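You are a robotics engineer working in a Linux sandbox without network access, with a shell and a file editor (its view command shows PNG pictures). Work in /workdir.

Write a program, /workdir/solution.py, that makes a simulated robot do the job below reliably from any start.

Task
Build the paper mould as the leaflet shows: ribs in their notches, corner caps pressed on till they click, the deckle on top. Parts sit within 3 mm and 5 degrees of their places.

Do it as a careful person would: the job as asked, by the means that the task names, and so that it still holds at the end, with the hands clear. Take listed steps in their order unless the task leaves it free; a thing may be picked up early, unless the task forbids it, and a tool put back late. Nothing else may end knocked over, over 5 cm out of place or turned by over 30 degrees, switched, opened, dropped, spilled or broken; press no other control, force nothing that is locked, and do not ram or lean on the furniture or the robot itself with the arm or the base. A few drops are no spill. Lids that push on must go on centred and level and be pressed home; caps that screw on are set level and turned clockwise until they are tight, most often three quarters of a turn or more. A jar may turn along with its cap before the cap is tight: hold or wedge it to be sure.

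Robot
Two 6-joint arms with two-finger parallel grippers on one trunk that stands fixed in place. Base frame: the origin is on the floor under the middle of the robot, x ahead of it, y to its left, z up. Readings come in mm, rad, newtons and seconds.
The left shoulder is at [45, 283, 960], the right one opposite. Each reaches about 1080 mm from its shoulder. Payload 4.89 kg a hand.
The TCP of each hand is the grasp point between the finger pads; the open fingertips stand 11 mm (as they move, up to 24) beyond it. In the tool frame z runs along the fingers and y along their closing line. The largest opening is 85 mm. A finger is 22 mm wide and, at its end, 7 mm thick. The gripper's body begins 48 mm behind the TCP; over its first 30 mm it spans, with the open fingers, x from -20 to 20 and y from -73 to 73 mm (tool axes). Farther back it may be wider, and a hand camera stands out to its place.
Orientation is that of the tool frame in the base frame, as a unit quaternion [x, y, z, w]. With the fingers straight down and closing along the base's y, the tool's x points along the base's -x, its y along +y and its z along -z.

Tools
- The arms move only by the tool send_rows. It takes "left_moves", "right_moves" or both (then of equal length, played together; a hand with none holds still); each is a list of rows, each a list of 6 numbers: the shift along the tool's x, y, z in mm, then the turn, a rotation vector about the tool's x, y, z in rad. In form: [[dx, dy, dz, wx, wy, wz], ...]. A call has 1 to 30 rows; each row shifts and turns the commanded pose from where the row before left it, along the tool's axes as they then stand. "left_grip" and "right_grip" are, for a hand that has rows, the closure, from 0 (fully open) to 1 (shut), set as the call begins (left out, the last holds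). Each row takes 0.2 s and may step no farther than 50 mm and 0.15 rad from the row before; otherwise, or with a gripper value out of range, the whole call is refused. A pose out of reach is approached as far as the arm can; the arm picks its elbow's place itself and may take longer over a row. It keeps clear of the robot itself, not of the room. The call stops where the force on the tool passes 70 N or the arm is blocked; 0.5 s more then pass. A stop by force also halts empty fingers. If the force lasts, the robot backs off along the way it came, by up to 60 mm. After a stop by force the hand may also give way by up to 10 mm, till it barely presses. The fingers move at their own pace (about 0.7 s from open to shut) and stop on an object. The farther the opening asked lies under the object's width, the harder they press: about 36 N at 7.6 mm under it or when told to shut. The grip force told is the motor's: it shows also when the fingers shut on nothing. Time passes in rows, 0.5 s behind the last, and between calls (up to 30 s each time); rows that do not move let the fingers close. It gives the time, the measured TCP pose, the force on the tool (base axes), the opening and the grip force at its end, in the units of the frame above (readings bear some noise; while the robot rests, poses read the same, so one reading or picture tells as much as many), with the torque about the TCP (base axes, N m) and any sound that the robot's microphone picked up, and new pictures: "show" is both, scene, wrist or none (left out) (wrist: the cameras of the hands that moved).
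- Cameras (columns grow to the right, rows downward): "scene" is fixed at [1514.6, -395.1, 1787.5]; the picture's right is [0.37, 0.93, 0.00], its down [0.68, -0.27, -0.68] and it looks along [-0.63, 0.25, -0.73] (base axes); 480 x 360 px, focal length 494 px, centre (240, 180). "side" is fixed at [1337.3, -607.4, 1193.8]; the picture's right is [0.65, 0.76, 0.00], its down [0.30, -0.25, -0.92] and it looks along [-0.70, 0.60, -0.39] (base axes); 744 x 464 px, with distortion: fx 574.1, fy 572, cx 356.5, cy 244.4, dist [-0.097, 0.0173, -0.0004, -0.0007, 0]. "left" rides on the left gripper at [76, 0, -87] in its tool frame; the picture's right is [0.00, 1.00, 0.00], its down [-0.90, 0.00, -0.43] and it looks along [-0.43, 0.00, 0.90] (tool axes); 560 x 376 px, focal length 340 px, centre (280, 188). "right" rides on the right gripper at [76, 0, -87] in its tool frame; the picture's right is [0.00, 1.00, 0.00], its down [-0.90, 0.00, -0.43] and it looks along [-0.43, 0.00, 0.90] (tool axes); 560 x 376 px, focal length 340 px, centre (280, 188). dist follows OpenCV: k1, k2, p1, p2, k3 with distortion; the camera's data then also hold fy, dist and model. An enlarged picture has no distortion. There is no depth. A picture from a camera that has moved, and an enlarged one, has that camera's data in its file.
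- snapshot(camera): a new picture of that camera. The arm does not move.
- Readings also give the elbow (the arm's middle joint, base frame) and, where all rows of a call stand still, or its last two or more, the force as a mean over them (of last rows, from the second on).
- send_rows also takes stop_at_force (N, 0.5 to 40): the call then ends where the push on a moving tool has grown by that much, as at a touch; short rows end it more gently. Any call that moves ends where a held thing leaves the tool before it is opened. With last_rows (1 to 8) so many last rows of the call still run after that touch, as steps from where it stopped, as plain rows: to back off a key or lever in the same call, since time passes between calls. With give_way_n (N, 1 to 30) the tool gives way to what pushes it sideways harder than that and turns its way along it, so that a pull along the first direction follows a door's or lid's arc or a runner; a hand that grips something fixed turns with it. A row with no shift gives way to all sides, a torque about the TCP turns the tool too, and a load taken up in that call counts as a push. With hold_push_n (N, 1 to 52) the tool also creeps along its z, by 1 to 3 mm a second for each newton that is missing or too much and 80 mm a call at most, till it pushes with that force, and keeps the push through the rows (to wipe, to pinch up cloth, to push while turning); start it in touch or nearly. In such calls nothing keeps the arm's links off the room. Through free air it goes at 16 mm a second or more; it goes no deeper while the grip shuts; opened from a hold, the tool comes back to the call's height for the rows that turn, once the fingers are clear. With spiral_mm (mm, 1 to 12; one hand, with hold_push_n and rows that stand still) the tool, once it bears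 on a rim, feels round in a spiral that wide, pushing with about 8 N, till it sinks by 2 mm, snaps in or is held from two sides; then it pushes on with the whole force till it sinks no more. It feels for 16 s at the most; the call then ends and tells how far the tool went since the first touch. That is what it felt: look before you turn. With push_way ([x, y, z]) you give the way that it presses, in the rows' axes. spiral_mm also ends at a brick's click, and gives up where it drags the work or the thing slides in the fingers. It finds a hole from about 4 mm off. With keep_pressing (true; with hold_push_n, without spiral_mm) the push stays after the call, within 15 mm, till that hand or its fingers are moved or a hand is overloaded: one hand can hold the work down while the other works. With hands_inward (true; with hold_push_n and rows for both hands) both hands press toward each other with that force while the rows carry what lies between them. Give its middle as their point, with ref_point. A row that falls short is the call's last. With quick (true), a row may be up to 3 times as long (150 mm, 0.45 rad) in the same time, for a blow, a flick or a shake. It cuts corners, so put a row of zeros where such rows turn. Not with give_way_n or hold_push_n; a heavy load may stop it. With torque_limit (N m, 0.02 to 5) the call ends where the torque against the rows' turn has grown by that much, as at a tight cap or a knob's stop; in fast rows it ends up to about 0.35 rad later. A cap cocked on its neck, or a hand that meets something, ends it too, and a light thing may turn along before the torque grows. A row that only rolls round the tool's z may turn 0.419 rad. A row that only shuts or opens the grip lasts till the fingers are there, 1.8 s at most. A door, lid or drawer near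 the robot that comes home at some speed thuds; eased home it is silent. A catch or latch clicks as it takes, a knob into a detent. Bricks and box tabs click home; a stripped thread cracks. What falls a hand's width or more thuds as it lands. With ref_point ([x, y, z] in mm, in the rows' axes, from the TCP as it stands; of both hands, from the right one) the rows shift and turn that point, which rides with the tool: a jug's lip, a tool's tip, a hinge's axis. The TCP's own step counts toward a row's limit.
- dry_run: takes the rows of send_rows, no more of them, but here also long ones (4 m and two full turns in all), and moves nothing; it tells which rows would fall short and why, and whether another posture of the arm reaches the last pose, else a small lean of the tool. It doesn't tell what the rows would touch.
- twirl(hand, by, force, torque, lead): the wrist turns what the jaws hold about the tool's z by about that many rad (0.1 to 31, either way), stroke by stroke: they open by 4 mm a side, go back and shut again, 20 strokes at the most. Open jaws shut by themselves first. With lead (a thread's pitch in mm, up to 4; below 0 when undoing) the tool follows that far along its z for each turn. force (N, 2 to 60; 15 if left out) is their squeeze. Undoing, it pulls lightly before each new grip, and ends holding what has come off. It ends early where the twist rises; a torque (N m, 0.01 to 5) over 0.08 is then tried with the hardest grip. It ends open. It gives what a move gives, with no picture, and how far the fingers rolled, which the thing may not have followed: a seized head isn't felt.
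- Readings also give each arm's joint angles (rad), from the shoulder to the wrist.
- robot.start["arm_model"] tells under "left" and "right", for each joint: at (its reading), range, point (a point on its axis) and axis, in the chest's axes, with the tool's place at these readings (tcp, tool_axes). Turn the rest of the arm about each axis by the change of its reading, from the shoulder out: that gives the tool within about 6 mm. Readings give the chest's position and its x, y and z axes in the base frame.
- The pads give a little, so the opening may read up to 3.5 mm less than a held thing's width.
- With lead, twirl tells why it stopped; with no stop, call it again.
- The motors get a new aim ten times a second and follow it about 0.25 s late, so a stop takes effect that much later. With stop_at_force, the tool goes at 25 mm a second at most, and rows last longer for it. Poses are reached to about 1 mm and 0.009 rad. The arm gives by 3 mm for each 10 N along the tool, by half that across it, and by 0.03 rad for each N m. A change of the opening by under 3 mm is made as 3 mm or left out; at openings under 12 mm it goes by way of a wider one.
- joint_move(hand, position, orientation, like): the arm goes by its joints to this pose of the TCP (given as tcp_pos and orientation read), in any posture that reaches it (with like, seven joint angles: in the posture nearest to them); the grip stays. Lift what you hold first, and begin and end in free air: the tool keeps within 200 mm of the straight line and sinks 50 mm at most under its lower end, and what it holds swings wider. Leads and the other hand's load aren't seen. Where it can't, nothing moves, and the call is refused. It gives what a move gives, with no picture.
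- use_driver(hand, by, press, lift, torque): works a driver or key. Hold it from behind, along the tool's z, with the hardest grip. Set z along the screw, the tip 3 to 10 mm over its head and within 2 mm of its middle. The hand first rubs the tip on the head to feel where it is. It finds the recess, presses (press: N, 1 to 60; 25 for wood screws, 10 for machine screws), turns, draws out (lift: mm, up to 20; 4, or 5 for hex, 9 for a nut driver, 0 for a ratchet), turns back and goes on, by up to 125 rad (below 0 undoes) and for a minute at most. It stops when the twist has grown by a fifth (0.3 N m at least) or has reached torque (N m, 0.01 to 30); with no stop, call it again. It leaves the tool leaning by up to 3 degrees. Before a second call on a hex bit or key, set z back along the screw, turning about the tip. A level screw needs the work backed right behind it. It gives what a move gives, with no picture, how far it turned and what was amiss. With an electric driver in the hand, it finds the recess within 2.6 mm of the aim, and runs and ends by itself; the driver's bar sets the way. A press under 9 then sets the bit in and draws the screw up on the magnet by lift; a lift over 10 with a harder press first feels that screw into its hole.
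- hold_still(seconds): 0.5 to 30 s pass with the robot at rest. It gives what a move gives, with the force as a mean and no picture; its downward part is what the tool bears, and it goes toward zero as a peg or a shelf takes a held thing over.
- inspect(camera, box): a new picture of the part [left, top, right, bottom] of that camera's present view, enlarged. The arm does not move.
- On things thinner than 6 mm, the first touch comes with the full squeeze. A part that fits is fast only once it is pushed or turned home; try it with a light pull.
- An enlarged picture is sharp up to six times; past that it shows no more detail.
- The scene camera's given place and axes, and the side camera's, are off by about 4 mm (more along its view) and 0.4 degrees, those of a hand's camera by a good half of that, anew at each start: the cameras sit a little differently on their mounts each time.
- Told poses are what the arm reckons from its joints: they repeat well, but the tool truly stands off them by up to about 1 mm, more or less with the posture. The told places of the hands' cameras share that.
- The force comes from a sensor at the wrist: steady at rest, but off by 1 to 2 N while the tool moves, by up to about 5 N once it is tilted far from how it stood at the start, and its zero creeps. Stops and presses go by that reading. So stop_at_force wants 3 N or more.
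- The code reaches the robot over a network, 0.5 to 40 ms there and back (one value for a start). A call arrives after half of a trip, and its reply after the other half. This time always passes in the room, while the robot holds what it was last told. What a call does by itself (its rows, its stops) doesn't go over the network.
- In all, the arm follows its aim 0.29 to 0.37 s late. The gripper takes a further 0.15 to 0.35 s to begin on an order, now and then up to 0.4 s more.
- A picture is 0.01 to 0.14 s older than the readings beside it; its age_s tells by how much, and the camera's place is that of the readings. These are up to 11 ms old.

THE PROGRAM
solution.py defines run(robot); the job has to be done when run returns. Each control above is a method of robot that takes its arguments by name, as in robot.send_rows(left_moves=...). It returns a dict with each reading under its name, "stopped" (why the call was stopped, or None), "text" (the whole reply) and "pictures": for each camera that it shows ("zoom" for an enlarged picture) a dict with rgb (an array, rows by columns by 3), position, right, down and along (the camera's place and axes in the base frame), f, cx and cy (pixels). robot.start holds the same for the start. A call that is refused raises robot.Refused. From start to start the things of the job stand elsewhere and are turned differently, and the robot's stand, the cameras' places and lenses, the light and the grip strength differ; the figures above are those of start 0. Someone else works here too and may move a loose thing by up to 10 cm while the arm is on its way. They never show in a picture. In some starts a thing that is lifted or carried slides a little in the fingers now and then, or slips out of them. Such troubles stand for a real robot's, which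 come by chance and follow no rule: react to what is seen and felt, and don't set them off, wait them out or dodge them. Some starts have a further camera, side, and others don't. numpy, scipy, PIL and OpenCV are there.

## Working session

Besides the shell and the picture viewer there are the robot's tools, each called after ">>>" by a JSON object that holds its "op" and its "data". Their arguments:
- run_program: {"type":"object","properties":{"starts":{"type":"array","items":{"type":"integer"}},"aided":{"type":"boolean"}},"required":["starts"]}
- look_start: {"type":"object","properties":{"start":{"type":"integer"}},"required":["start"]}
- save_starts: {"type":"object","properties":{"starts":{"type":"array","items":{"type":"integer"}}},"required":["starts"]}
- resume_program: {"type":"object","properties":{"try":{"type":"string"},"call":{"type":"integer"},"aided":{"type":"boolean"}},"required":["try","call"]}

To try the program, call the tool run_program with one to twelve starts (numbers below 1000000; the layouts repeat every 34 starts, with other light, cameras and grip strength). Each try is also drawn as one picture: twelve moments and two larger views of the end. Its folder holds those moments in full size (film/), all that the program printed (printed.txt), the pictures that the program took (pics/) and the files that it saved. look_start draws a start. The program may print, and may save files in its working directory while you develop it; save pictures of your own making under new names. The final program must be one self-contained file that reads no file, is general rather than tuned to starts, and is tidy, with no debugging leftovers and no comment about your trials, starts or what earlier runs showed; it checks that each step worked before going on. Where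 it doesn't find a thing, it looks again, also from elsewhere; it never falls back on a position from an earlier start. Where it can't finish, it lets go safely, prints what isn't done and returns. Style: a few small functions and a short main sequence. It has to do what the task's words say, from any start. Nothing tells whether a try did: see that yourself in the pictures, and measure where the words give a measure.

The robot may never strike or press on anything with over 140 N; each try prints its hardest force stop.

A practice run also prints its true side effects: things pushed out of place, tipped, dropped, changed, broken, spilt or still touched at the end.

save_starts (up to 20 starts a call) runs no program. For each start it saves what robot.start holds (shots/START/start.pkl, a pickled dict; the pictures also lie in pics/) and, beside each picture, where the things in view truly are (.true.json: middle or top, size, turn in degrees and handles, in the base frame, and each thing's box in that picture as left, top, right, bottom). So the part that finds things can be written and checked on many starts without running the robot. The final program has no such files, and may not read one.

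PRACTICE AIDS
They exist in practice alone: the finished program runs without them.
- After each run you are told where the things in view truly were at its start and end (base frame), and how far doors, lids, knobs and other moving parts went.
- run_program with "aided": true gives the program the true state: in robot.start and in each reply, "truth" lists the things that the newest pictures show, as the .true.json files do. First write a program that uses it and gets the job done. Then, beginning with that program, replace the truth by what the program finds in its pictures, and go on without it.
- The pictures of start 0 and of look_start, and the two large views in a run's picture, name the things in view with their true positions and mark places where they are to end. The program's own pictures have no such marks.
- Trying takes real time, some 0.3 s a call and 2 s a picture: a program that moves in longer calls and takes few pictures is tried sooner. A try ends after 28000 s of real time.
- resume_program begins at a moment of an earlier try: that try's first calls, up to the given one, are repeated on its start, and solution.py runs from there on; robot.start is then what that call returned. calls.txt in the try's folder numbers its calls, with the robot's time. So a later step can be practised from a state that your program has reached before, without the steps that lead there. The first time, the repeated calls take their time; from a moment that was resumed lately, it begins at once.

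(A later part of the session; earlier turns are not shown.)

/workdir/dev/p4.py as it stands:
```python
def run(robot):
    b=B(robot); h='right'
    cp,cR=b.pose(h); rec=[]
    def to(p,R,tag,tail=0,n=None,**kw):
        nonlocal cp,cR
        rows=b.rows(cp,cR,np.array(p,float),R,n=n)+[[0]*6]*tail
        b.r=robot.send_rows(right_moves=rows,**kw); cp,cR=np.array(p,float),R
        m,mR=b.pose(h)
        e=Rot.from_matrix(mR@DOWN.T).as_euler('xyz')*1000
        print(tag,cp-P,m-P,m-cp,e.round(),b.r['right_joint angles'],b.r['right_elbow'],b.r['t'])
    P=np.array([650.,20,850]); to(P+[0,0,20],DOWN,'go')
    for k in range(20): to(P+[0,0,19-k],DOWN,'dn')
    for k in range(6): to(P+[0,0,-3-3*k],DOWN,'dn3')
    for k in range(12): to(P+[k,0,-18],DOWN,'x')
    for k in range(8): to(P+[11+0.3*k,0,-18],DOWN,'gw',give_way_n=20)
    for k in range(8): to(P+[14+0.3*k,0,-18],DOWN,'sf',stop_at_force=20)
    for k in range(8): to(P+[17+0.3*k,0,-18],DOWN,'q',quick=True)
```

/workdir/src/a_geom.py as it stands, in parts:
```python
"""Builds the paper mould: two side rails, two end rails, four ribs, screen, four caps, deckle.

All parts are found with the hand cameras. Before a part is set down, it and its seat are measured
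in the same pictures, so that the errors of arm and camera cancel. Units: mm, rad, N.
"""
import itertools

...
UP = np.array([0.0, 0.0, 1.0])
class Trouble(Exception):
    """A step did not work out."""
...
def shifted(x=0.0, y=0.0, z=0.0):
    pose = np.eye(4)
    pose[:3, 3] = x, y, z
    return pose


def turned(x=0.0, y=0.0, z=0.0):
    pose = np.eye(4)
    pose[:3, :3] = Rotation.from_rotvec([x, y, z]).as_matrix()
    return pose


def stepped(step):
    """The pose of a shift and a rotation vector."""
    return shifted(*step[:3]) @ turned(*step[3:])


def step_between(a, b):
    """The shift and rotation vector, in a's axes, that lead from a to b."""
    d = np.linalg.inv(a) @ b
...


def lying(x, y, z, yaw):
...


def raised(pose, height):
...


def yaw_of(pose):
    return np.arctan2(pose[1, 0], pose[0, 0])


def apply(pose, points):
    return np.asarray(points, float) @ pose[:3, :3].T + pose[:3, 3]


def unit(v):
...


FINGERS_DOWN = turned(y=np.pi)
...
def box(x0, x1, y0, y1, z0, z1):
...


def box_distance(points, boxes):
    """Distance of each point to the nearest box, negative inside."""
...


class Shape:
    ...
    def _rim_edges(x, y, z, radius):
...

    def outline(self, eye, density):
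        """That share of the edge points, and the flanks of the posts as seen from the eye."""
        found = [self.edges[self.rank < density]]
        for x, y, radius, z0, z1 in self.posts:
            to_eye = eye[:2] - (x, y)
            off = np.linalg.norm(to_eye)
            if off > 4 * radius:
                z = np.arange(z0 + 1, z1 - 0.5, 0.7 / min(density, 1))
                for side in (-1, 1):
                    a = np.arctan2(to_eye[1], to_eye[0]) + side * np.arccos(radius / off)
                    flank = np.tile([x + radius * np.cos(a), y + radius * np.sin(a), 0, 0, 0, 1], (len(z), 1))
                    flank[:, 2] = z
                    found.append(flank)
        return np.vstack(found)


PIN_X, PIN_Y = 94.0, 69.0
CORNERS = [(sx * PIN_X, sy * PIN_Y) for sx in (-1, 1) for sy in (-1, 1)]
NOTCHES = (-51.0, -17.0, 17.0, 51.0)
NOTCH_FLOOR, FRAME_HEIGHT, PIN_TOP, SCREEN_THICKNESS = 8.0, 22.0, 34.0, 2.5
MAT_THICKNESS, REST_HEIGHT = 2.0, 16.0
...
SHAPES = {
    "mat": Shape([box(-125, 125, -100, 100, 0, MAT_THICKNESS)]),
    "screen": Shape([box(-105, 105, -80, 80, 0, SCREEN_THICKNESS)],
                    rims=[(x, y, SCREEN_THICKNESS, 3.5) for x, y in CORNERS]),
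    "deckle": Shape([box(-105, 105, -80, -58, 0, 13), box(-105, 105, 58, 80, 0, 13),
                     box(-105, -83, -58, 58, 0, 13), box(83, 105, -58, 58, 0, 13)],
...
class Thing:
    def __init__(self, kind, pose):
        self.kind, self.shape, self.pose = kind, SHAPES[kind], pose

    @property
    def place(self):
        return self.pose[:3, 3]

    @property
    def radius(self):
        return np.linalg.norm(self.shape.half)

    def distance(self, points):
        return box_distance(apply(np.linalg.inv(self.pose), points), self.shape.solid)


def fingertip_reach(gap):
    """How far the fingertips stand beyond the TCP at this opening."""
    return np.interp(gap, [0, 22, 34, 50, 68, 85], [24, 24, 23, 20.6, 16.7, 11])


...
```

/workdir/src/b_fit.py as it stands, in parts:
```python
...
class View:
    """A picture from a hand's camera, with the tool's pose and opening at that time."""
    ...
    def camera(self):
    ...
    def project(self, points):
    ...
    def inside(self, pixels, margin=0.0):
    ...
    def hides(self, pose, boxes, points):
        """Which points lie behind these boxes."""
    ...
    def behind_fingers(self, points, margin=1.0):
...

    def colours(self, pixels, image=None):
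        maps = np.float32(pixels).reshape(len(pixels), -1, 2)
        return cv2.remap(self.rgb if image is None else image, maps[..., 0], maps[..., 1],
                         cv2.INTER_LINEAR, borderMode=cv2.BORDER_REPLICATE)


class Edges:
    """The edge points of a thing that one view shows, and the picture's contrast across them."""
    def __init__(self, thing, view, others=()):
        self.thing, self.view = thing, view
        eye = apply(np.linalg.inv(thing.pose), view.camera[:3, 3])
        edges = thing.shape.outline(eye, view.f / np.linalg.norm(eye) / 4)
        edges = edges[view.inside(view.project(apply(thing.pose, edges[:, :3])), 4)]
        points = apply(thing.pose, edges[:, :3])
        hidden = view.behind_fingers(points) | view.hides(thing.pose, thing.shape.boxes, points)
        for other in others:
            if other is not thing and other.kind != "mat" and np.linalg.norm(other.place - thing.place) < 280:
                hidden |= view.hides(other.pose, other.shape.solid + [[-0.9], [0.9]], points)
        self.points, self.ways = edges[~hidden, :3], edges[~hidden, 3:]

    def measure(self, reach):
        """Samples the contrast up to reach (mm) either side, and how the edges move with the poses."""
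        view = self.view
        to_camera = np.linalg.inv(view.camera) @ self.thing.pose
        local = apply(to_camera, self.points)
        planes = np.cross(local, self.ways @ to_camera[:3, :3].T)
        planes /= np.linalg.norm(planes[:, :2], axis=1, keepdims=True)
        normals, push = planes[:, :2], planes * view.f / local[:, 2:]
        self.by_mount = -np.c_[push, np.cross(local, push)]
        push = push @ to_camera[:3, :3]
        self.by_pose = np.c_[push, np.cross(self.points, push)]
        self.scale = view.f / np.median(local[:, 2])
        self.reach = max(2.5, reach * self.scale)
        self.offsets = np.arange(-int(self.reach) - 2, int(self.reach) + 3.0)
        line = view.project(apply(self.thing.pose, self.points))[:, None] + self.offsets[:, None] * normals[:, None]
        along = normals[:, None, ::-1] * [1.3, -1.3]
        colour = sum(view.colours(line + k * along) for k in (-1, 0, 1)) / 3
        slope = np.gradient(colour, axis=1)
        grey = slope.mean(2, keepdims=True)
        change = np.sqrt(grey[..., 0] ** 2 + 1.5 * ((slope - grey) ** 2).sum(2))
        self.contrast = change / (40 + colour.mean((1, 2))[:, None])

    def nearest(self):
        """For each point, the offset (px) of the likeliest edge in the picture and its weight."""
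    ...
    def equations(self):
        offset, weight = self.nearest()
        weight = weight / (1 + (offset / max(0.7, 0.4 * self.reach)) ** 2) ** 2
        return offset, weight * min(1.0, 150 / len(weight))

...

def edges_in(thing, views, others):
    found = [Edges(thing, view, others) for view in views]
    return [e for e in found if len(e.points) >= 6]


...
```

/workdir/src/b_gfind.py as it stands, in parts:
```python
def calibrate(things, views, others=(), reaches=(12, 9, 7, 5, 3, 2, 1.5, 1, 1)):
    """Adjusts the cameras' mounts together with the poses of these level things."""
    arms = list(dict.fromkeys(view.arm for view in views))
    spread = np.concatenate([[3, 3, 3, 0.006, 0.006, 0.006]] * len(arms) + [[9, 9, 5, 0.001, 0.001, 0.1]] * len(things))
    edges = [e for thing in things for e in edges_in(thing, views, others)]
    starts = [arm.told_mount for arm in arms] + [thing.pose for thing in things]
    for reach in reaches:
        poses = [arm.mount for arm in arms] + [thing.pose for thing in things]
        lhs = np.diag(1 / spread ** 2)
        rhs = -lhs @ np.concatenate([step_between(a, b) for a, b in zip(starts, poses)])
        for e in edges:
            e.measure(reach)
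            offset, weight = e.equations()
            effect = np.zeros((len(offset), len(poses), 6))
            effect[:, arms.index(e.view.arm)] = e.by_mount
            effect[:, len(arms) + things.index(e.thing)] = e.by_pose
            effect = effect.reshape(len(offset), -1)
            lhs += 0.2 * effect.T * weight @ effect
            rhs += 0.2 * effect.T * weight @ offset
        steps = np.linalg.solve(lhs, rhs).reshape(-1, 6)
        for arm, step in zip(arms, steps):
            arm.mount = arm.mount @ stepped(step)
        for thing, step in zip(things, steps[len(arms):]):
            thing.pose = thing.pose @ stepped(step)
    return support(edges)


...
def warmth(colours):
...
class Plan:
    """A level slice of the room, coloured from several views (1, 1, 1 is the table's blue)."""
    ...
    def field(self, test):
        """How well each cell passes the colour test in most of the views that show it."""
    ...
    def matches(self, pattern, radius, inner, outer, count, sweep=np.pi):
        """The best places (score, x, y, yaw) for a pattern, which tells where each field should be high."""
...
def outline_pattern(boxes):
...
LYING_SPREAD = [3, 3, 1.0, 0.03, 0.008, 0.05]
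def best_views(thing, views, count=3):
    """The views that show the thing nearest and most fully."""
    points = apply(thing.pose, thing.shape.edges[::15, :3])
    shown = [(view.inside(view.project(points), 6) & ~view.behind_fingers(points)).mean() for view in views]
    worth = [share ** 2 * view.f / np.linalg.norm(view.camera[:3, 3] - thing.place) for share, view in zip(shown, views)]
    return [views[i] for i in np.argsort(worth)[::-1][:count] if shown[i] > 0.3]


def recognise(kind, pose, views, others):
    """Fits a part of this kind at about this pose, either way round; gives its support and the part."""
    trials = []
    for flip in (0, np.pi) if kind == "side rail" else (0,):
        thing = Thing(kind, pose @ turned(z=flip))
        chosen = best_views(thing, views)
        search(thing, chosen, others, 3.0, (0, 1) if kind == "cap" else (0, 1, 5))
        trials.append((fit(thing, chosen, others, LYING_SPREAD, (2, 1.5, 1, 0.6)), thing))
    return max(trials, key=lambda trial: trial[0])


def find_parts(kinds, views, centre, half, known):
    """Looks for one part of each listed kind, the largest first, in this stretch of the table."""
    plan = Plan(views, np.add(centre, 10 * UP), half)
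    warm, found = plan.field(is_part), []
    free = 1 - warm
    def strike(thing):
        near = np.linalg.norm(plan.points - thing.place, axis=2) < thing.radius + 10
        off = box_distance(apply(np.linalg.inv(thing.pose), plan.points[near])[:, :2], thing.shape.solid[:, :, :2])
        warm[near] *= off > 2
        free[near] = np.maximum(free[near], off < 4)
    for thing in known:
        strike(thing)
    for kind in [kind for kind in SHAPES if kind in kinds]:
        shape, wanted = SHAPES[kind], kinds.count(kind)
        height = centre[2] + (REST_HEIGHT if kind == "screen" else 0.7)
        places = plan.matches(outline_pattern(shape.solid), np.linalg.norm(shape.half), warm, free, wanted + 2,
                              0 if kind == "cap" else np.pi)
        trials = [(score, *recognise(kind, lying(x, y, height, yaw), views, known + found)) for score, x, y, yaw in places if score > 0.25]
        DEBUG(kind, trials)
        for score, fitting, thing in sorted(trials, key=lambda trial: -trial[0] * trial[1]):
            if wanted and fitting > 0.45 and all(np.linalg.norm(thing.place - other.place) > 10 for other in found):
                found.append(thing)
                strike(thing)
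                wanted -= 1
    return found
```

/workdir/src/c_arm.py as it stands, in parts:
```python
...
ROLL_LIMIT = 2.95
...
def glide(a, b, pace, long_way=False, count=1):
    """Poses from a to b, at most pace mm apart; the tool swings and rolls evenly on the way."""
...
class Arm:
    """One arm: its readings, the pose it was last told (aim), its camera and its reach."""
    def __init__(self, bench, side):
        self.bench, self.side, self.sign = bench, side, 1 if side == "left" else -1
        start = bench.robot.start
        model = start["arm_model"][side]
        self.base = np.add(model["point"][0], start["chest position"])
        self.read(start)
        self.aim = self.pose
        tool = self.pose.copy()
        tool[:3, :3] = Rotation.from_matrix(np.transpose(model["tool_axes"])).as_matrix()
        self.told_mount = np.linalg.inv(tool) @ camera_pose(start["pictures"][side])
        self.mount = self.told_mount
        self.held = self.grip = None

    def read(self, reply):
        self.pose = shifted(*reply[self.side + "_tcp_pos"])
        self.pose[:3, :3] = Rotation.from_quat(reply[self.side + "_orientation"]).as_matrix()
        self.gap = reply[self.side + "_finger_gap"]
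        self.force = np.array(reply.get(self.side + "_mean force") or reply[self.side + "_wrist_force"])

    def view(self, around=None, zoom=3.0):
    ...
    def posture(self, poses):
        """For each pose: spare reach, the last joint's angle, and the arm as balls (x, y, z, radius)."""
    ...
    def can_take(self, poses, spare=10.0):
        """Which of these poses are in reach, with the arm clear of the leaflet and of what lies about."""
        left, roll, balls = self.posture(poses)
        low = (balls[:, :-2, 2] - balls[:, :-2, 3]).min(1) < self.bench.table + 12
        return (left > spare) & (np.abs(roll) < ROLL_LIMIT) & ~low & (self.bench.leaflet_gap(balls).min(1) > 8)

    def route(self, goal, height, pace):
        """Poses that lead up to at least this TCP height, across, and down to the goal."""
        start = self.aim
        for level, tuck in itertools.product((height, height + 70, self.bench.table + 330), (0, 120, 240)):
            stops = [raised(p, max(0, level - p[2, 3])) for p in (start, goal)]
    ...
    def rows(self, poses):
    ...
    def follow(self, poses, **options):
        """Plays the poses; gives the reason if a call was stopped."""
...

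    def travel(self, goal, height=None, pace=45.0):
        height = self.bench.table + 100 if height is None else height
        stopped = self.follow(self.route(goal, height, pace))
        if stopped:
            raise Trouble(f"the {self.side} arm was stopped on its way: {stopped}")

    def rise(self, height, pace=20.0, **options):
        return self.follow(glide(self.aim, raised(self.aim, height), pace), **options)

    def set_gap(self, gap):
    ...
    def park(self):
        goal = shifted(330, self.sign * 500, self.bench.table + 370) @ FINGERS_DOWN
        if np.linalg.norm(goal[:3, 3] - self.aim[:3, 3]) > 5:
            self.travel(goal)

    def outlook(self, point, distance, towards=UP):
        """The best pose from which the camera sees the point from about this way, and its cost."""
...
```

```bash
cd /workdir && python3 - <<'E'
p='/workdir/src/b_fit.py'; s=open(p).read()
s=s.replace('''    def measure(self, reach):
        """Samples the contrast up to reach (mm) either side, and how the edges move with the poses."""
        view = self.view
''','''    def measure(self, reach, pivot=None):
        """Samples the contrast up to reach (mm) either side, and how the edges move with the poses."""
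        view, pivot = self.view, self.thing.pose if pivot is None else pivot
''')
s=s.replace('''        push = push @ to_camera[:3, :3]
        self.by_pose = np.c_[push, np.cross(self.points, push)]
''','''        to_pivot = np.linalg.inv(pivot) @ view.camera
        push = push @ to_pivot[:3, :3].T
        self.by_pose = np.c_[push, np.cross(apply(to_pivot, local), push)]
''')
a=s.index('def edges_in(')
s=s[:a]+'''def edges_in(things, views, others):
    found = [Edges(thing, view, others) for thing in things for view in views]
    return [e for e in found if len(e.points) >= 6]


def support(edges):
    """The share of the edge points that have an edge in the picture just where they should."""
    shares = []
    for e in edges:
        e.measure(0.5)
        offset, weight = e.nearest()
        shares.append((weight > 0.2) & (np.abs(offset) < max(0.9, 0.35 * e.scale)))
    return float(np.concatenate(shares).mean()) if shares else 0.0


def move_together(things, step):
    """Moves the things as one body, by a step in the first one's axes."""
    change = things[0].pose @ stepped(step) @ np.linalg.inv(things[0].pose)
    for thing in things:
        thing.pose = change @ thing.pose


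def search(things, views, others, reach, axes=(0, 1, 5)):
    """Moves the things as one, by up to reach along or about these axes, to where they fit best."""
    edges = edges_in(things, views, others)
    if not edges:
        return
    steps = np.zeros((13 ** len(axes), 6))
    steps[:, axes] = list(itertools.product(np.linspace(-reach, reach, 13), repeat=len(axes)))
    worth = 1 - 0.02 * (steps ** 2).sum(1) / reach ** 2
    steps[:, 3:] /= max(things[0].radius, 40)
    for e in edges:
        e.measure(2 * reach, things[0].pose)
    worth *= sum(e.score(steps, reach / 10) for e in edges)
    move_together(things, steps[worth.argmax()])


def fit(things, views, others, spread, reaches=(1.5, 1.0, 0.6, 0.4)):
    """Refines the pose of things that move as one, known to within spread; gives the support."""
    edges, start = edges_in(things, views, others), things[0].pose
    prior = np.diag(1 / np.square(spread))
    for reach in reaches if edges else ():
        lhs, rhs = prior.copy(), -prior @ step_between(start, things[0].pose)
        for e in edges:
            e.measure(reach, things[0].pose)
            offset, weight = e.equations()
            lhs += e.by_pose.T * weight @ e.by_pose
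            rhs += e.by_pose.T * weight @ offset
        move_together(things, np.linalg.solve(lhs, rhs))
    return support(edges)
'''
s=s.replace('''if other is not thing and other.kind != "mat" and np.linalg.norm''','''if other is not thing and np.linalg.norm''')
s=s.replace('''        return offset, weight * min(1.0, 150 / len(weight))''','''        return offset, weight * min(0.3, 45 / len(weight))''')
open(p,'w').write(s)

p='/workdir/src/a_geom.py'; s=open(p).read()
a=s.index('    def outline('); b=s.index('PIN_X, PIN_Y =')
s=s[:a]+'''    def outline(self, eye, density):
        """That share of the edge points, with the flanks and near feet of the posts as seen from the eye."""
        found = [self.edges[self.rank < density]]
        for x, y, radius, z0, z1 in self.posts:
            to_eye = eye[:2] - (x, y)
            off = np.linalg.norm(to_eye)
            if off > 4 * radius:
                foot = self._rim_edges(x, y, z0, radius)[::int(np.ceil(1.5 / density))]
                found.append(foot[(foot[:, :2] - (x, y)) @ to_eye > 0.3 * radius * off])
                z = np.arange(z0 + 1, z1 - 0.5, 0.7 / min(density, 1))
                for side in (-1, 1):
                    a = np.arctan2(to_eye[1], to_eye[0]) + side * np.arccos(radius / off)
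                    flank = np.tile([x + radius * np.cos(a), y + radius * np.sin(a), 0, 0, 0, 1], (len(z), 1))
                    flank[:, 2] = z
                    found.append(flank)
        return np.vstack(found)


'''+s[b:]
s=s.replace('''def yaw_of(pose):
    return np.arctan2(pose[1, 0], pose[0, 0])
''','''def yaw_of(pose):
    return np.arctan2(pose[1, 0], pose[0, 0])


def levelled(pose):
    return lying(*pose[:3, 3], yaw_of(pose))
''')
s=s.replace('''    return np.asarray(points, float) @ pose[:3, :3].T + pose[:3, 3]
''','''    """The points as moved by the pose, or by each of several poses."""
    moved = np.asarray(points, float) @ np.swapaxes(pose[..., :3, :3], -1, -2)
    return moved + (pose[:3, 3] if pose.ndim == 2 else pose[:, None, :3, 3])
''')
s=s.replace('''box(-125, 125, -100, 100, 0, MAT_THICKNESS)''','''box(-125, 125, -100, 100, MAT_THICKNESS - 0.7, MAT_THICKNESS)''')
s=s.replace('''    def distance(self, points):
''','''    @property
    def outline(self):
        """Points along its edges."""
        return apply(self.pose, self.shape.edges[self.shape.rank < max(0.1, 12 / len(self.shape.rank)), :3])

    def distance(self, points):
''')
open(p,'w').write(s)

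p='/workdir/src/b_gfind.py'; s=open(p).read()
s=s.replace("edges = [e for thing in things for e in edges_in(thing, views, others)]","edges = edges_in(things, views, others)")
s=s.replace("0.2 * effect.T","0.6 * effect.T")
s=s.replace("search(thing, chosen","search([thing], chosen").replace("fit(thing, chosen","fit([thing], chosen")
s=s.replace("points = apply(thing.pose, thing.shape.edges[::15, :3])","points = thing.outline")
s=s.replace("        DEBUG(kind, trials)\n","        DEBUG('trials', kind, trials)\n")
open(p,'w').write(s)

p='/workdir/src/c_arm.py'; s=open(p).read()
s=s.replace('''        self.held = self.grip = None
''','''        self.held = self.grip = self.table_blue = None
''')
s=s.replace('''        self.force = np.array(reply.get(self.side + "_mean force") or reply[self.side + "_wrist_force"])
''','''        self.force = np.array(reply[self.side + "_wrist_force"])
''')
s=s.replace('''        left, roll, balls = self.posture(poses)
        low = (balls[:, :-2, 2] - balls[:, :-2, 3]).min(1) < self.bench.table + 12
        return (left > spare) & (np.abs(roll) < ROLL_LIMIT) & ~low & (self.bench.leaflet_gap(balls).min(1) > 8)
''','''        left, roll, balls = self.posture(poses)
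        low = (balls[:, :-2, 2] - balls[:, :-2, 3]).min(1) < self.bench.table + 12
        gap = (self.bench.leaflet_gap(balls[..., :3]) - balls[..., 3]).min(1)
        if self.held:
            load = Thing(self.held.kind, np.linalg.inv(self.grip)).outline
            gap = np.minimum(gap, self.bench.leaflet_gap(apply(np.asarray(poses), load)).min(1))
        return (left > spare) & (np.abs(roll) < ROLL_LIMIT) & ~low & (gap > 6)
''')
s=s.replace('''        height = self.bench.table + 100 if height is None else height
        stopped = self.follow(self.route(goal, height, pace))
        if stopped:
            raise Trouble(f"the {self.side} arm was stopped on its way: {stopped}")
''','''        """Goes to the goal over the top of all parts, once the other arm is out of the way."""
        for other in self.bench.arms:
            if other is not self and not other.parked and not together:
                other.park()
        self.parked = False
        stopped = self.follow(self.route(goal, self.bench.table + 80, pace))
        if stopped:
            raise Trouble(f"the {self.side} arm was stopped on its way: {stopped}")
''')
s=s.replace("def travel(self, goal, height=None, pace=45.0):","def travel(self, goal, pace=45.0, together=False):")
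s=s.replace('''        goal = shifted(330, self.sign * 500, self.bench.table + 370) @ FINGERS_DOWN
        if np.linalg.norm(goal[:3, 3] - self.aim[:3, 3]) > 5:
            self.travel(goal)
''','''        self.travel(shifted(330, self.sign * 500, self.bench.table + 370) @ FINGERS_DOWN, together=True)
        self.parked = True
''')
s=s.replace('''        self.held = self.grip = self.table_blue = None
''','''        self.held = self.grip = self.table_blue = None
        self.parked = False
''')
s=s.replace('''    def rise(self, height, pace=20.0, **options):
        return self.follow(glide(self.aim, raised(self.aim, height), pace), **options)
''','''    def slide(self, goal, pace=20.0, **options):
        return self.follow(glide(self.aim, goal, pace), **options)

    def rise(self, height, pace=20.0, **options):
        return self.slide(raised(self.aim, height), pace, **options)
''')
open(p,'w').write(s)
E
cat > src/d_bench.py <<'E'


# ---------------------------------------------------------------- the bench and what lies on it

KIT = ["side rail"] * 2 + ["end rail"] * 2 + ["rib"] * 4 + ["screen"] + ["cap"] * 4 + ["deckle"]
TABLE_HEIGHT, LEAFLET_HEIGHT, LEAFLET_SLOPE = 740.0, 265.0, 1.1
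LEAFLET_BOXES = box(-225, 225, 0, 300, -150, 2)[None]
CALIBRATION_VIEWS = [(-1.9, 0, 230), (0, 0, 230), (1.9, 0, 230), (1.57, 0.45, 190), (0, 0.45, 190), (0, -0.1, 160)]


class Bench:
    """The robot and what it knows: mat, leaflet, free ground, loose parts and parts in place."""

    def __init__(self, robot):
        self.robot, self.table, self.heard = robot, TABLE_HEIGHT, ""
        self.arms = [Arm(self, side) for side in ("left", "right")]
        self.mat = self.leaflet = self.plan = self.ground = None
        self.loose, self.built = [], {}

    @property
    def parts(self):
        return self.loose + list(self.built.values())

    def nearest_arm(self, point):
        return min(self.arms, key=lambda arm: np.linalg.norm(arm.base - point))

    def send(self, paths, **options):
        """Plays lists of poses on one or both arms; gives the reason if the call was stopped."""
        reply = self.robot.send_rows(**{arm.side + "_moves": arm.rows(p) for arm, p in paths.items()}, **options)
        for arm in self.arms:
            arm.read(reply)
        for arm, poses in paths.items():
            arm.aim = arm.pose if reply["stopped"] else poses[-1]
        self.heard = reply["text"]
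        return reply["stopped"]

    def leaflet_gap(self, points):
        """Distance to the leaflet; till that is found, to the height of its top."""
        if self.leaflet is None:
            return points[..., 2] - self.table - LEAFLET_HEIGHT
        return box_distance(apply(np.linalg.inv(self.leaflet @ turned(x=LEAFLET_SLOPE)), points), LEAFLET_BOXES)

    def look_at(self, arm, point, distance, towards=UP):
        """A view of the point, in a list that is empty if the arm cannot get one."""
        pose, cost = arm.outlook(point, distance, towards)
        if np.isinf(cost):
            return []
        arm.travel(pose)
        return [arm.view()]

    def sweep(self, xs, ys, distance):
        """Views down on a grid of table points: the first row by the left arm, the last by the right."""
        views = []
        for arm, y in zip((self.arms[0], self.arms[1]), ys):
            for x in xs:
                views += self.look_at(arm, np.array([x, y, self.table]), distance)
        return views

    def find_workplace(self):
        """Finds the mat and the leaflet from high above; gives the views."""
        for arm in self.arms:
            arm.rise(self.table + 370 - arm.aim[2, 3], 45.0)
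        views = []
        for xs, ys in (((330, 560, 790, 1000), (170, -160)), ((440, 670, 900), (300, -30))):
            views += self.sweep(xs, ys, 460)
            for arm in self.arms:
                pixels = np.vstack([view.rgb.reshape(-1, 3)[::7] for view in views if view.arm is arm])
                arm.table_blue = np.median(pixels[warmth(pixels / 150) < np.percentile(warmth(pixels / 150), 12)], 0)
            plan, mat = Plan(views, (680, 100, self.table), (450, 420)), Thing("mat", None)
            green, table = plan.field(is_mat), plan.field(is_table)
            score, x, y, yaw = plan.matches(outline_pattern(mat.shape.solid), mat.radius,
                                            green + 0.3 * plan.field(is_part), 1 - green, 1)[0]
            sheet = plan.matches(leaflet_pattern, 270, plan.field(is_paper), table, 1, 1.2)[0]
            DEBUG("workplace", score, x, y, yaw, sheet)
            if score > 0.35 and sheet[0] > 0.12:
                mat.pose = lying(x, y, self.table, yaw)
                self.mat, self.leaflet = mat, lying(*sheet[1:3], self.table, sheet[3])
                return views
        raise Trouble("the mat and the leaflet were not found")

    def calibrate_cameras(self, overview):
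        """Looks at the mat from several ways, to learn its place and how the cameras truly sit."""
        views = []
        for arm in self.arms[::-1]:
            way = self.mat.place - arm.base
            for yaw, pitch, height in CALIBRATION_VIEWS:
                for back in (0, 60, 120):
                    pose = (lying(*self.mat.place - back * unit(way * [1, 1, 0]), np.arctan2(way[1], way[0]) + yaw)
                            @ shifted(z=height) @ FINGERS_DOWN @ turned(y=pitch))
                    if arm.can_take([pose], 15)[0]:
                        arm.travel(pose)
                        views.append(arm.view())
                        break
        fitting = calibrate([self.mat], views + best_views(self.mat, overview, 4))
        DEBUG("calibration", fitting, self.mat.pose, [step_between(arm.told_mount, arm.mount) for arm in self.arms])
        if fitting < 0.4:
            raise Trouble("the cameras could not be set on the mat")
        self.mat.pose, self.table = levelled(self.mat.pose), self.mat.place[2]
        return views

    def find_loose_parts(self, views):
        """Finds all parts that are not in place, with further and closer looks if some are missing."""
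        x, y = self.mat.place[:2]
        self.loose = []
        for xs, ys, distance in (((), (), 0), ((-260, -20, 220, 400), (90, -150), 400),
                                 ((-330, -170, 0, 170, 330), (40, -200), 300), ((-250, -80, 90, 260), (160, -80), 300)):
            views = views + self.sweep(np.add(x, xs), np.add(y, ys), distance)
            if views:
                self.plan = Plan(views, (x + 40, y + 20, self.table + 8), (500, 340))
                self.loose += find_parts(self.missing(), self.plan, views, self.parts, self.table)
                if not self.missing():
                    break
        self.map_ground()
        DEBUG("loose", self.loose, self.missing())

    def missing(self):
        kinds = list(KIT)
        for part in self.parts:
            kinds.remove(part.kind)
        return kinds

    def map_ground(self):
        """Notes, for each cell of the plan, how far the bare table reaches round it."""
        bare = self.plan.field(is_table) > 0.5
        for thing in self.parts + [self.mat]:
            off = thing.plan_distance(self.plan.points)
            if thing.kind != "screen":
                bare |= off < 7
        bare = cv2.morphologyEx(np.uint8(bare), cv2.MORPH_CLOSE, np.ones((3, 3), np.uint8))
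        self.ground = Plan.CELL * cv2.distanceTransform(np.pad(bare, 1), cv2.DIST_L2, 3)[1:-1, 1:-1]

    def room_at(self, points):
        cells = np.rint((points[..., :2] - self.plan.points[0, 0, :2]) / Plan.CELL).astype(int)
        cells = np.clip(cells, 0, np.array(self.ground.shape[::-1]) - 1)
        return self.ground[cells[..., 1], cells[..., 0]]

    def label_contrast(self, rail):
        """How much more brass the middle of the rail's outer face looks than the rest of it."""
        label = apply(rail.pose, [[x, -11.8, z] for x in range(-22, 23, 2) for z in range(6, 17, 2)])
        wood = apply(rail.pose, [[s * x, -11.2, z] for s in (-1, 1) for x in range(34, 60, 2) for z in range(6, 17, 2)])
        for lean, arm in itertools.product((0.7, 0.45), sorted(self.arms, key=lambda a: np.linalg.norm(a.base - rail.place))):
            towards = np.cos(lean) * UP - np.sin(lean) * rail.pose[:3, 1]
            for view in self.look_at(arm, rail.place + 11 * UP, 240, towards):
                search([rail], [view], self.parts, 3.0)
                fit([rail], [view], self.parts, LYING_SPREAD)
                view, shades = arm.view(rail.place + 11 * UP, 2.5), []
                for points in (label, wood):
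                    shown = view.shows(points, [part for part in self.parts if part is not rail])
                    if shown.mean() > 0.3 and unit(rail.place - view.camera[:3, 3]) @ rail.pose[:3, 1] > 0.25:
                        red, green, blue = (view.colours(view.project(points[shown]))[:, 0] / arm.table_blue).T
                        shades.append(np.median((green - blue) / (red + green + blue + 0.05)))
                DEBUG("label", shades, view)
                if len(shades) == 2:
                    return shades[0] - shades[1]
        return None

    def labelled_rail(self):
        rails = [part for part in self.loose if part.kind == "side rail"]
        contrasts = [self.label_contrast(rail) for rail in rails]
        known = [c for c in contrasts if c is not None]
        if not known:
            raise Trouble("the side rails' outer faces could not be seen")
        return rails[int(np.argmax([0.06 if c is None else c for c in contrasts]))]
E
python3 - <<'E'
p='/workdir/src/b_fit.py'; s=open(p).read()
s=s.replace('''    def colours(self, pixels, image=None):
        maps = np.float32(pixels).reshape(len(pixels), -1, 2)
        return cv2.remap(self.rgb if image is None else image, maps[..., 0], maps[..., 1],
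                         cv2.INTER_LINEAR, borderMode=cv2.BORDER_REPLICATE)
''','''    def shows(self, points, things):
        """Which points are in the picture, hidden neither by the fingers nor by these things."""
        shown = self.inside(self.project(points), 4) & ~self.behind_fingers(points)
        for thing in things:
            if shown.any() and np.linalg.norm(points - thing.place, axis=1).min() < thing.radius + 70:
                shown[shown] = ~self.hides(thing.pose, thing.shape.solid + [[-0.9], [0.9]], points[shown])
        return shown

    def colours(self, pixels):
        maps = np.float32(pixels).reshape(len(pixels), -1, 2)
        return cv2.remap(self.rgb, maps[..., 0], maps[..., 1], cv2.INTER_LINEAR, borderMode=cv2.BORDER_REPLICATE)
''')
a=s.index("        edges = edges[view.inside("); b=s.index("    def measure(")
s=s[:a]+'''        edges = edges[view.shows(apply(thing.pose, edges[:, :3]), [other for other in others if other is not thing])]
        hidden = view.hides(thing.pose, thing.shape.boxes, apply(thing.pose, edges[:, :3]))
        self.points, self.ways = edges[~hidden, :3], edges[~hidden, 3:]

'''+s[b:]
open(p,'w').write(s)
p='/workdir/src/a_geom.py'; s=open(p).read()
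s=s.replace('''        return box_distance(apply(np.linalg.inv(self.pose), points), self.shape.solid)
''','''        return box_distance(apply(np.linalg.inv(self.pose), points), self.shape.solid)

    def plan_distance(self, points):
        """Distance as seen from above."""
        return box_distance(apply(np.linalg.inv(levelled(self.pose)), points)[..., :2], self.shape.solid[:, :, :2])
''')
open(p,'w').write(s)
p='/workdir/src/b_gfind.py'; s=open(p).read()
a=s.index("def find_parts(")
s=s[:a]+'''def find_parts(kinds, plan, views, known, table):
    """Looks in the plan for one part of each listed kind, the largest first."""
    seen, found = plan.field(is_part), []
    for kind in [kind for kind in SHAPES if kind in kinds]:
        off = np.min([thing.plan_distance(plan.points) for thing in known + found] + [seen + 99], axis=0)
        warm, free = np.float32(seen * (off > 2)), np.float32(np.maximum(1 - seen, off < 4))
        shape, wanted = SHAPES[kind], kinds.count(kind)
        places = plan.matches(outline_pattern(shape.solid), np.linalg.norm(shape.half), warm, free, wanted + 2,
                              0 if kind == "cap" else np.pi)
        height = table + (REST_HEIGHT if kind == "screen" else 0.7)
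        trials = [(score, *recognise(kind, lying(x, y, height, yaw), views, known + found))
                  for score, x, y, yaw in places if score > 0.45]
        DEBUG('trials', kind, trials)
        trials = sorted([t for t in trials if t[0] * t[1] > 0.42], key=lambda t: -t[0] * t[1])
        found += [thing for _, _, thing in trials[:wanted]]
    return found
'''
open(p,'w').write(s)
E
cat > src/e_handle.py <<'E'


# ---------------------------------------------------------------- picking up and setting down

GRIP_WIDTH = {"side rail": 22.0, "end rail": 22.0, "rib": 8.0, "cap": 13.0, "deckle": 22.0}
TIP_HEIGHT = {"side rail": 7.0, "end rail": 7.0, "rib": 2.5, "cap": 2.5, "deckle": 2.5}
LEAD = {"side rail": 8.0, "end rail": 28.0, "rib": 18.0, "cap": 22.0, "deckle": 22.0, "screen": 18.0}
HELD_SPREAD = [3, 0.7, 0.5, 0.004, 0.01, 0.01]
BUILT_SPREAD = [2, 2, 0.2, 0.001, 0.001, 0.015]
FINGER_PLAY, LOOK_HEIGHT = 5.0, 65.0


def grips(kind, plain):
    """Tool poses in the part's frame that hold it, with their costs; plain ones are upright and central."""
    handles = {"cap": [(turned(z=k * np.pi / 6), 0) for k in range(6)], "side rail": [(np.eye(4), 68)],
               "deckle": [(shifted(x=s * PIN_X) @ turned(z=np.pi / 2), 34) for s in (-1, 1)]
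               + [(shifted(y=s * PIN_Y), 51) for s in (-1, 1)]}.get(kind, [(np.eye(4), 51)])
    poses, costs = [], []
    for (handle, length), flip, pitch in itertools.product(handles, (0, np.pi), (0,) if plain else (0, -0.3, 0.3, -0.6, 0.6)):
        for along in np.arange(-length, length + 1, 17):
            if not plain or abs(along) <= length / 2:
                tips = handle @ shifted(along, 0, TIP_HEIGHT[kind] + 11 * abs(np.sin(pitch))) @ turned(z=flip)
                poses.append(tips @ FINGERS_DOWN @ turned(y=pitch) @ shifted(z=-fingertip_reach(0)))
                costs.append(abs(along) / 20 + 3 * abs(pitch) + (kind == "deckle" and length > 40))
    return np.array(poses), np.array(costs)


def finger_room(poses, width, things):
    """For each tool pose, how far the fingers, opened round this width, stay from the things."""
    gap = width + 2 * FINGER_PLAY
    points = [[x, s * (gap / 2 + y), 24 - z] for s in (-1, 1) for x in (-11, -5, 0, 5, 11)
              for y, z in ((0, 0), (8, 0), (8, 5), (15, 7), (15, 16), (15, 25))]
    points = apply(poses, points)
    return np.min([thing.distance(points).min(1) for thing in things] + [np.full(len(poses), 99.0)], axis=0)


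def grip_costs(bench, arm, thing, pose, holds):
    """What speaks against each of these holds of the thing lying at this pose."""
    tools = levelled(pose) @ holds
    room = finger_room(tools, GRIP_WIDTH[thing.kind], [part for part in bench.parts if part is not thing])
    able = arm.can_take(tools, 12) & arm.can_take(raised(tools, LOOK_HEIGHT), 8) & (room > -1.5)
    return np.where(able, np.maximum(5 - room, 0) ** 2 / 6 + 0.1 * np.abs(arm.posture(tools)[1]), np.inf)


def plan_move(bench, thing, goals, plain):
    """The best arm, hold and index of the goal for taking the thing there, or None."""
    holds, costs = grips(thing.kind, plain)
    best, least = None, np.inf
    for arm in bench.arms:
        start = costs + grip_costs(bench, arm, thing, thing.pose, holds) + 0.5 * arm.parked
        for index, goal in enumerate(goals if np.isfinite(start).any() else ()):
            total = start + grip_costs(bench, arm, thing, goal, holds)
            total += 0.2 * abs(yaw_of(np.linalg.inv(thing.pose) @ goal))
            if total.min() < least:
                best, least = (arm, holds[total.argmin()], index), total.min()
    return best


def refit(bench, thing, views):
    """Measures a loose part anew, near where it was last seen."""
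    search([thing], views, bench.parts, 4.0, (0, 1) if thing.kind == "cap" else (0, 1, 5))
    fitting = fit([thing], views, bench.parts, LYING_SPREAD)
    DEBUG("refit", thing, fitting, views)
    if fitting < 0.5:
        raise Trouble(f"the {thing.kind} is no longer where it was")


def measure_held(bench, arm, views):
    """Finds how the part sits in the fingers."""
    thing = arm.held
    thing.pose = arm.pose @ np.linalg.inv(arm.grip)
    before = thing.pose
    search([thing], views[:1], [], 3.0, (0, 1))
    fitting = fit([thing], views, bench.parts, HELD_SPREAD)
    DEBUG("held", thing, fitting, step_between(before, thing.pose), views)
    arm.grip = np.linalg.inv(thing.pose) @ arm.pose
    if fitting < 0.4 or abs(arm.gap - GRIP_WIDTH[thing.kind]) > 4:
        raise Trouble(f"the {thing.kind} does not sit in the fingers")


def measure_built(bench, views):
    """Measures the parts in place anew: all as one, then each side rail."""
    built = list(bench.built.values())
    if built:
        before = built[0].pose
        search(built, views[:1], bench.parts, 2.0)
        fitting = fit(built, views, bench.parts, BUILT_SPREAD)
        for rail in built[:2]:
            fit([rail], views, bench.parts, np.multiply(BUILT_SPREAD, 0.3), (0.6, 0.4, 0.3))
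        DEBUG("built", built, fitting, step_between(before, built[0].pose), views)
        if fitting < 0.35:
            raise Trouble("the frame is no longer where it was")


def pick(bench, arm, thing, hold):
    width = GRIP_WIDTH[thing.kind]
    arm.travel(raised(levelled(thing.pose) @ hold, LOOK_HEIGHT))
    refit(bench, thing, [arm.view()])
    goal = levelled(thing.pose) @ hold
    others = [part for part in bench.parts if part is not thing]
    arm.set_gap(width + 2 * np.clip(finger_room(goal[None], width, others)[0] + FINGER_PLAY - 1, 2.5, FINGER_PLAY))
    arm.slide(raised(goal, 40))
    if arm.slide(goal, 5.0, stop_at_force=7):
        raise Trouble(f"the fingers met something on the way to the {thing.kind}")
    arm.set_gap(0)
    off = step_between(goal, arm.pose)
    arm.held, arm.grip = thing, hold @ stepped(off * [1, 0, 1, 0, 1, 0])
    DEBUG("gripped", thing, arm.gap, off)
    if abs(arm.gap - width) > 4 or arm.rise(15, 8.0):
        raise Trouble(f"the {thing.kind} was not taken")


def let_go(arm):
    arm.set_gap(arm.gap + 2 * FINGER_PLAY)
    if arm.held:
        arm.held.pose = arm.pose @ np.linalg.inv(arm.grip)
    arm.held = None
    arm.rise(LOOK_HEIGHT, 12.0)
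    arm.set_gap(85)


def lower(arm, goal):
    """Lowers the held part till it meets something; gives how far above the goal it then is."""
    depth = (arm.pose @ np.linalg.inv(arm.grip))[2, 3] - goal[2, 3]
    stopped = arm.rise(-depth - 2.5, 1.5, stop_at_force=4)
    short = (arm.pose @ np.linalg.inv(arm.grip))[2, 3] - goal[2, 3]
    DEBUG("lowered", short, stopped, arm.force, step_between(goal, arm.pose @ np.linalg.inv(arm.grip)))
    return short


def free_spots(bench, thing, site):
    """Poses on the bare table, outside the building site, where the thing could lie; the nearest first."""
    main = bench.nearest_arm(bench.mat.place)
    places = bench.plan.points[::8, ::8].reshape(-1, 3) - [0, 0, 8]
    places = places[(bench.room_at(places) > 15) | (thing.kind == "deckle")]
    places = places[main.can_take([shifted(*p + 80 * UP) @ FINGERS_DOWN for p in places], 40)]
    yaws = yaw_of(thing.pose) + np.pi / 8 * np.arange(-3, 5) * (thing.kind != "cap")
    poses = np.array([turned(z=yaw) for yaw in np.unique(yaws)])[None].repeat(len(places), 0)
    poses[..., :3, 3] = places[:, None]
    poses = poses.reshape(-1, 4, 4)
    outline = Thing(thing.kind, np.eye(4)).outline[::2]
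    poses = poses[bench.room_at(apply(poses, outline)).min(1) > 12]
    for other in [site, bench.mat] + [part for part in bench.parts if part is not thing]:
        poses = poses[other.plan_distance(apply(poses, outline)).min(1) > {"screen": 38, "mat": 2}.get(other.kind, 24)]
    turn = np.abs(np.sin([yaw_of(pose) - yaw_of(thing.pose) for pose in poses]))
    return poses[np.argsort(np.linalg.norm(poses[:, :3, 3] - thing.place, axis=1) + 40 * turn)]


def set_aside(bench, thing):
    """Lays a loose part on a free spot from which it can later be taken to the mat."""
    spots = free_spots(bench, thing, Thing("screen", bench.mat.pose))[::3][:40]
    for spot in spots:
        move = plan_move(bench, thing, [spot], False)
        if move:
            arm, hold, _ = move
            DEBUG("aside", thing, spot, arm.side, hold)
            pick(bench, arm, thing, hold)
            arm.travel(raised(spot @ arm.grip, 15), 30.0)
            measure_held(bench, arm, [arm.view()])
            lower(arm, spot)
            let_go(arm)
            thing.pose = levelled(shifted(z=bench.table - thing.place[2]) @ thing.pose)
            refit(bench, thing, [arm.view()])
            return
    raise Trouble(f"the {thing.kind} cannot be moved aside")


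def sight(bench, arm, seat, close):
    """Measures the held part and the frame in the same pictures; gives the step from part to seat."""
    views = [arm.view()]
    if close:
        length = arm.held.shape.half[0] - 10 if arm.held.kind != "cap" else 0
        ends = apply(raised(seat(), 18), [[s * length, 0, 0] for s in (-1, 1)])
        views.append(arm.view(min(ends, key=lambda p: np.linalg.norm(p - views[0].camera[:3, 3])), 2.5))
    measure_held(bench, arm, views)
    measure_built(bench, views)
    return step_between(arm.held.pose, seat())


def align(bench, arm, seat, tolerance):
    """Brings the held part over its seat, always arriving from above, till it is seen to be in line."""
    thing = arm.held
    for attempt in range(12):
        goal = raised(seat() @ arm.grip, LEAD[thing.kind])
        wobble = [0, 0, -8, *(0.02 * np.cos([attempt, attempt + 2, attempt + 4]) * (attempt > 0))]
        arm.follow(glide(arm.aim, goal @ stepped(wobble), 15) + glide(raised(goal, 8), goal, 3, count=3))
        miss = sight(bench, arm, seat, True)
        error = max(abs(miss[0]) / tolerance[0], (abs(miss[1]) + abs(miss[5]) * (thing.radius - 10)) / tolerance[1])
        DEBUG("align", attempt, miss, error, step_between(goal, arm.pose))
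        if error < 1 + 0.08 * attempt:
            return


def fit_in(bench, name, thing, seat):
    """Takes a loose part to its seat, by way of a free spot if one hold cannot do it."""
    turns = {"side rail": [0], "cap": np.arange(12) * np.pi / 6}.get(thing.kind, [0, np.pi])
    move = plan_move(bench, thing, [seat() @ turned(z=turn) for turn in turns], True)
    if not move:
        set_aside(bench, thing)
        move = plan_move(bench, thing, [seat() @ turned(z=turn) for turn in turns], True)
    if not move:
        raise Trouble(f"no hold takes the {name} to its place")
    arm, hold, index = move
    DEBUG("fit in", name, arm.side, hold)

    def goal():
        return seat() @ turned(z=turns[index])

    pick(bench, arm, thing, hold)
    arm.travel(raised(goal() @ arm.grip, 55), 30.0)
    sight(bench, arm, goal, False)
    for attempt in range(4):
        align(bench, arm, goal, TOLERANCE[thing.kind])
        short = lower(arm, goal())
        if thing.kind == "cap":
            arm.rise(-14, 1.0, stop_at_force=25)
            DEBUG("pressed", step_between(goal(), arm.pose @ np.linalg.inv(arm.grip)), arm.force, bench.heard)
            break
        if short < 2:
            break
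        arm.rise(LEAD[thing.kind] - short, 6.0)
    else:
        raise Trouble(f"the {name} does not go into its place")
    let_go(arm)
    thing.pose = levelled(shifted(z=goal()[2, 3] - thing.place[2]) @ thing.pose)
    views = [arm.view()]
    measure_built(bench, views)
    fitting = fit([thing], views, bench.parts, BUILT_SPREAD)
    DEBUG("placed", name, fitting, step_between(goal(), thing.pose), views)
    bench.loose.remove(thing)
    bench.built[name] = thing


TOLERANCE = {"side rail": (0.6, 0.7), "end rail": (0.7, 0.8), "rib": (0.9, 0.35), "cap": (0.5, 0.5), "deckle": (1.0, 1.3)}
E
cat > src/f_main.py <<'E'


# ---------------------------------------------------------------- the screen, carried between both hands

SCREEN_GAP, SCREEN_TIPS, SCREEN_SQUEEZE = 62.0, 4.0, 7.0


def hands_beside(pose, out):
    """Tool poses, left and right, with the fingers' narrow sides that far from the screen's long edges."""
    height = fingertip_reach(SCREEN_GAP) - SCREEN_TIPS
    return [pose @ shifted(0, s * (91 + out), height) @ turned(z=-s * np.pi / 2) @ FINGERS_DOWN for s in (1, -1)]


def move_both(bench, goals, pace, **options):
    count = max(len(glide(arm.aim, goal, pace)) for arm, goal in zip(bench.arms, goals))
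    paths = [glide(arm.aim, goal, pace, count=count) for arm, goal in zip(bench.arms, goals)]
    for i in range(0, count, 30):
        if bench.send({arm: path[i:i + 30] for arm, path in zip(bench.arms, paths)}, **options):
            raise Trouble("the hands were stopped at the screen")


def squeeze(bench, zero):
    """Moves the hands in or out till they press the screen's edges with the right force."""
    for _ in range(25):
        pushes = np.array([(arm.force - z) @ arm.aim[:3, 0] for arm, z in zip(bench.arms, zero)])
        DEBUG("squeeze", pushes)
        if abs(pushes.mean() - SCREEN_SQUEEZE) < 2.5 and pushes.min() > 2:
            return
        steps = np.clip((pushes - SCREEN_SQUEEZE) / 14, -0.7, 0.7)
        bench.send({arm: [arm.aim @ shifted(x=step)] * 3 for arm, step in zip(bench.arms, steps)})
    raise Trouble("the hands get no hold on the screen")


def carry_screen(bench, screen, goal, zero):
    for pose in glide(screen.pose, goal, 60)[:: 1]:
        change = pose @ np.linalg.inv(screen.pose)
        move_both(bench, [change @ arm.aim for arm in bench.arms], 12.0)
        screen.pose = pose
        squeeze(bench, zero)


def sight_screen(bench, screen, seat):
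    """Each camera measures the two holes and pins on its side; gives the move that brings them in line."""
    holes, pins, poses = [], [], []
    for arm in bench.arms:
        near = [[x, arm.sign * PIN_Y, 0] for x in (-PIN_X, PIN_X)]
        views = [arm.view()] + [arm.view(point, 3.0) for point in apply(screen.pose, near)]
        search([screen], views[:1], [], 3.0)
        fitting = fit([screen], views, bench.parts, [2, 2, 1, 0.01, 0.01, 0.02])
        DEBUG("screen", screen, fitting, views)
        if fitting < 0.4:
            raise Trouble("the screen has slipped")
        measure_built(bench, views)
        holes.extend(apply(screen.pose, near))
        pins.extend(apply(seat(), near))
    DEBUG("holes", np.array(pins) - holes)
    return pose_through(pins) @ np.linalg.inv(pose_through(holes)), np.abs(np.subtract(pins, holes))[:, :2].max()


def pose_through(points):
    """The level pose of a frame with these corners: two on its left side, then two on its right."""
    a, b, c, d = points
    along = (b - a) + (d - c) + np.cross((a - c) + (b - d), UP)
    return lying(*np.mean(points, 0), np.arctan2(along[1], along[0]))


def lay_screen(bench, name, screen, seat):
    if np.cos(yaw_of(screen.pose) - yaw_of(seat())) < 0:
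        screen.pose = screen.pose @ turned(z=np.pi)
    for part in list(bench.loose):
        if part is not screen and finger_room(np.array(hands_beside(screen.pose, 5)), SCREEN_GAP - 10, [part]).min() < 8:
            set_aside(bench, part)
    for arm, pose in zip(bench.arms, hands_beside(levelled(screen.pose), 8)):
        arm.travel(raised(pose, 90), together=True)
        arm.set_gap(SCREEN_GAP)
    refit(bench, screen, [arm.view() for arm in bench.arms])
    screen.pose = levelled(screen.pose)
    move_both(bench, [raised(pose, 25) for pose in hands_beside(screen.pose, 5)], 20.0)
    move_both(bench, hands_beside(screen.pose, 5), 4.0, stop_at_force=7)
    bench.send({arm: [pose] * 4 for arm, pose in zip(bench.arms, hands_beside(screen.pose, 3))})
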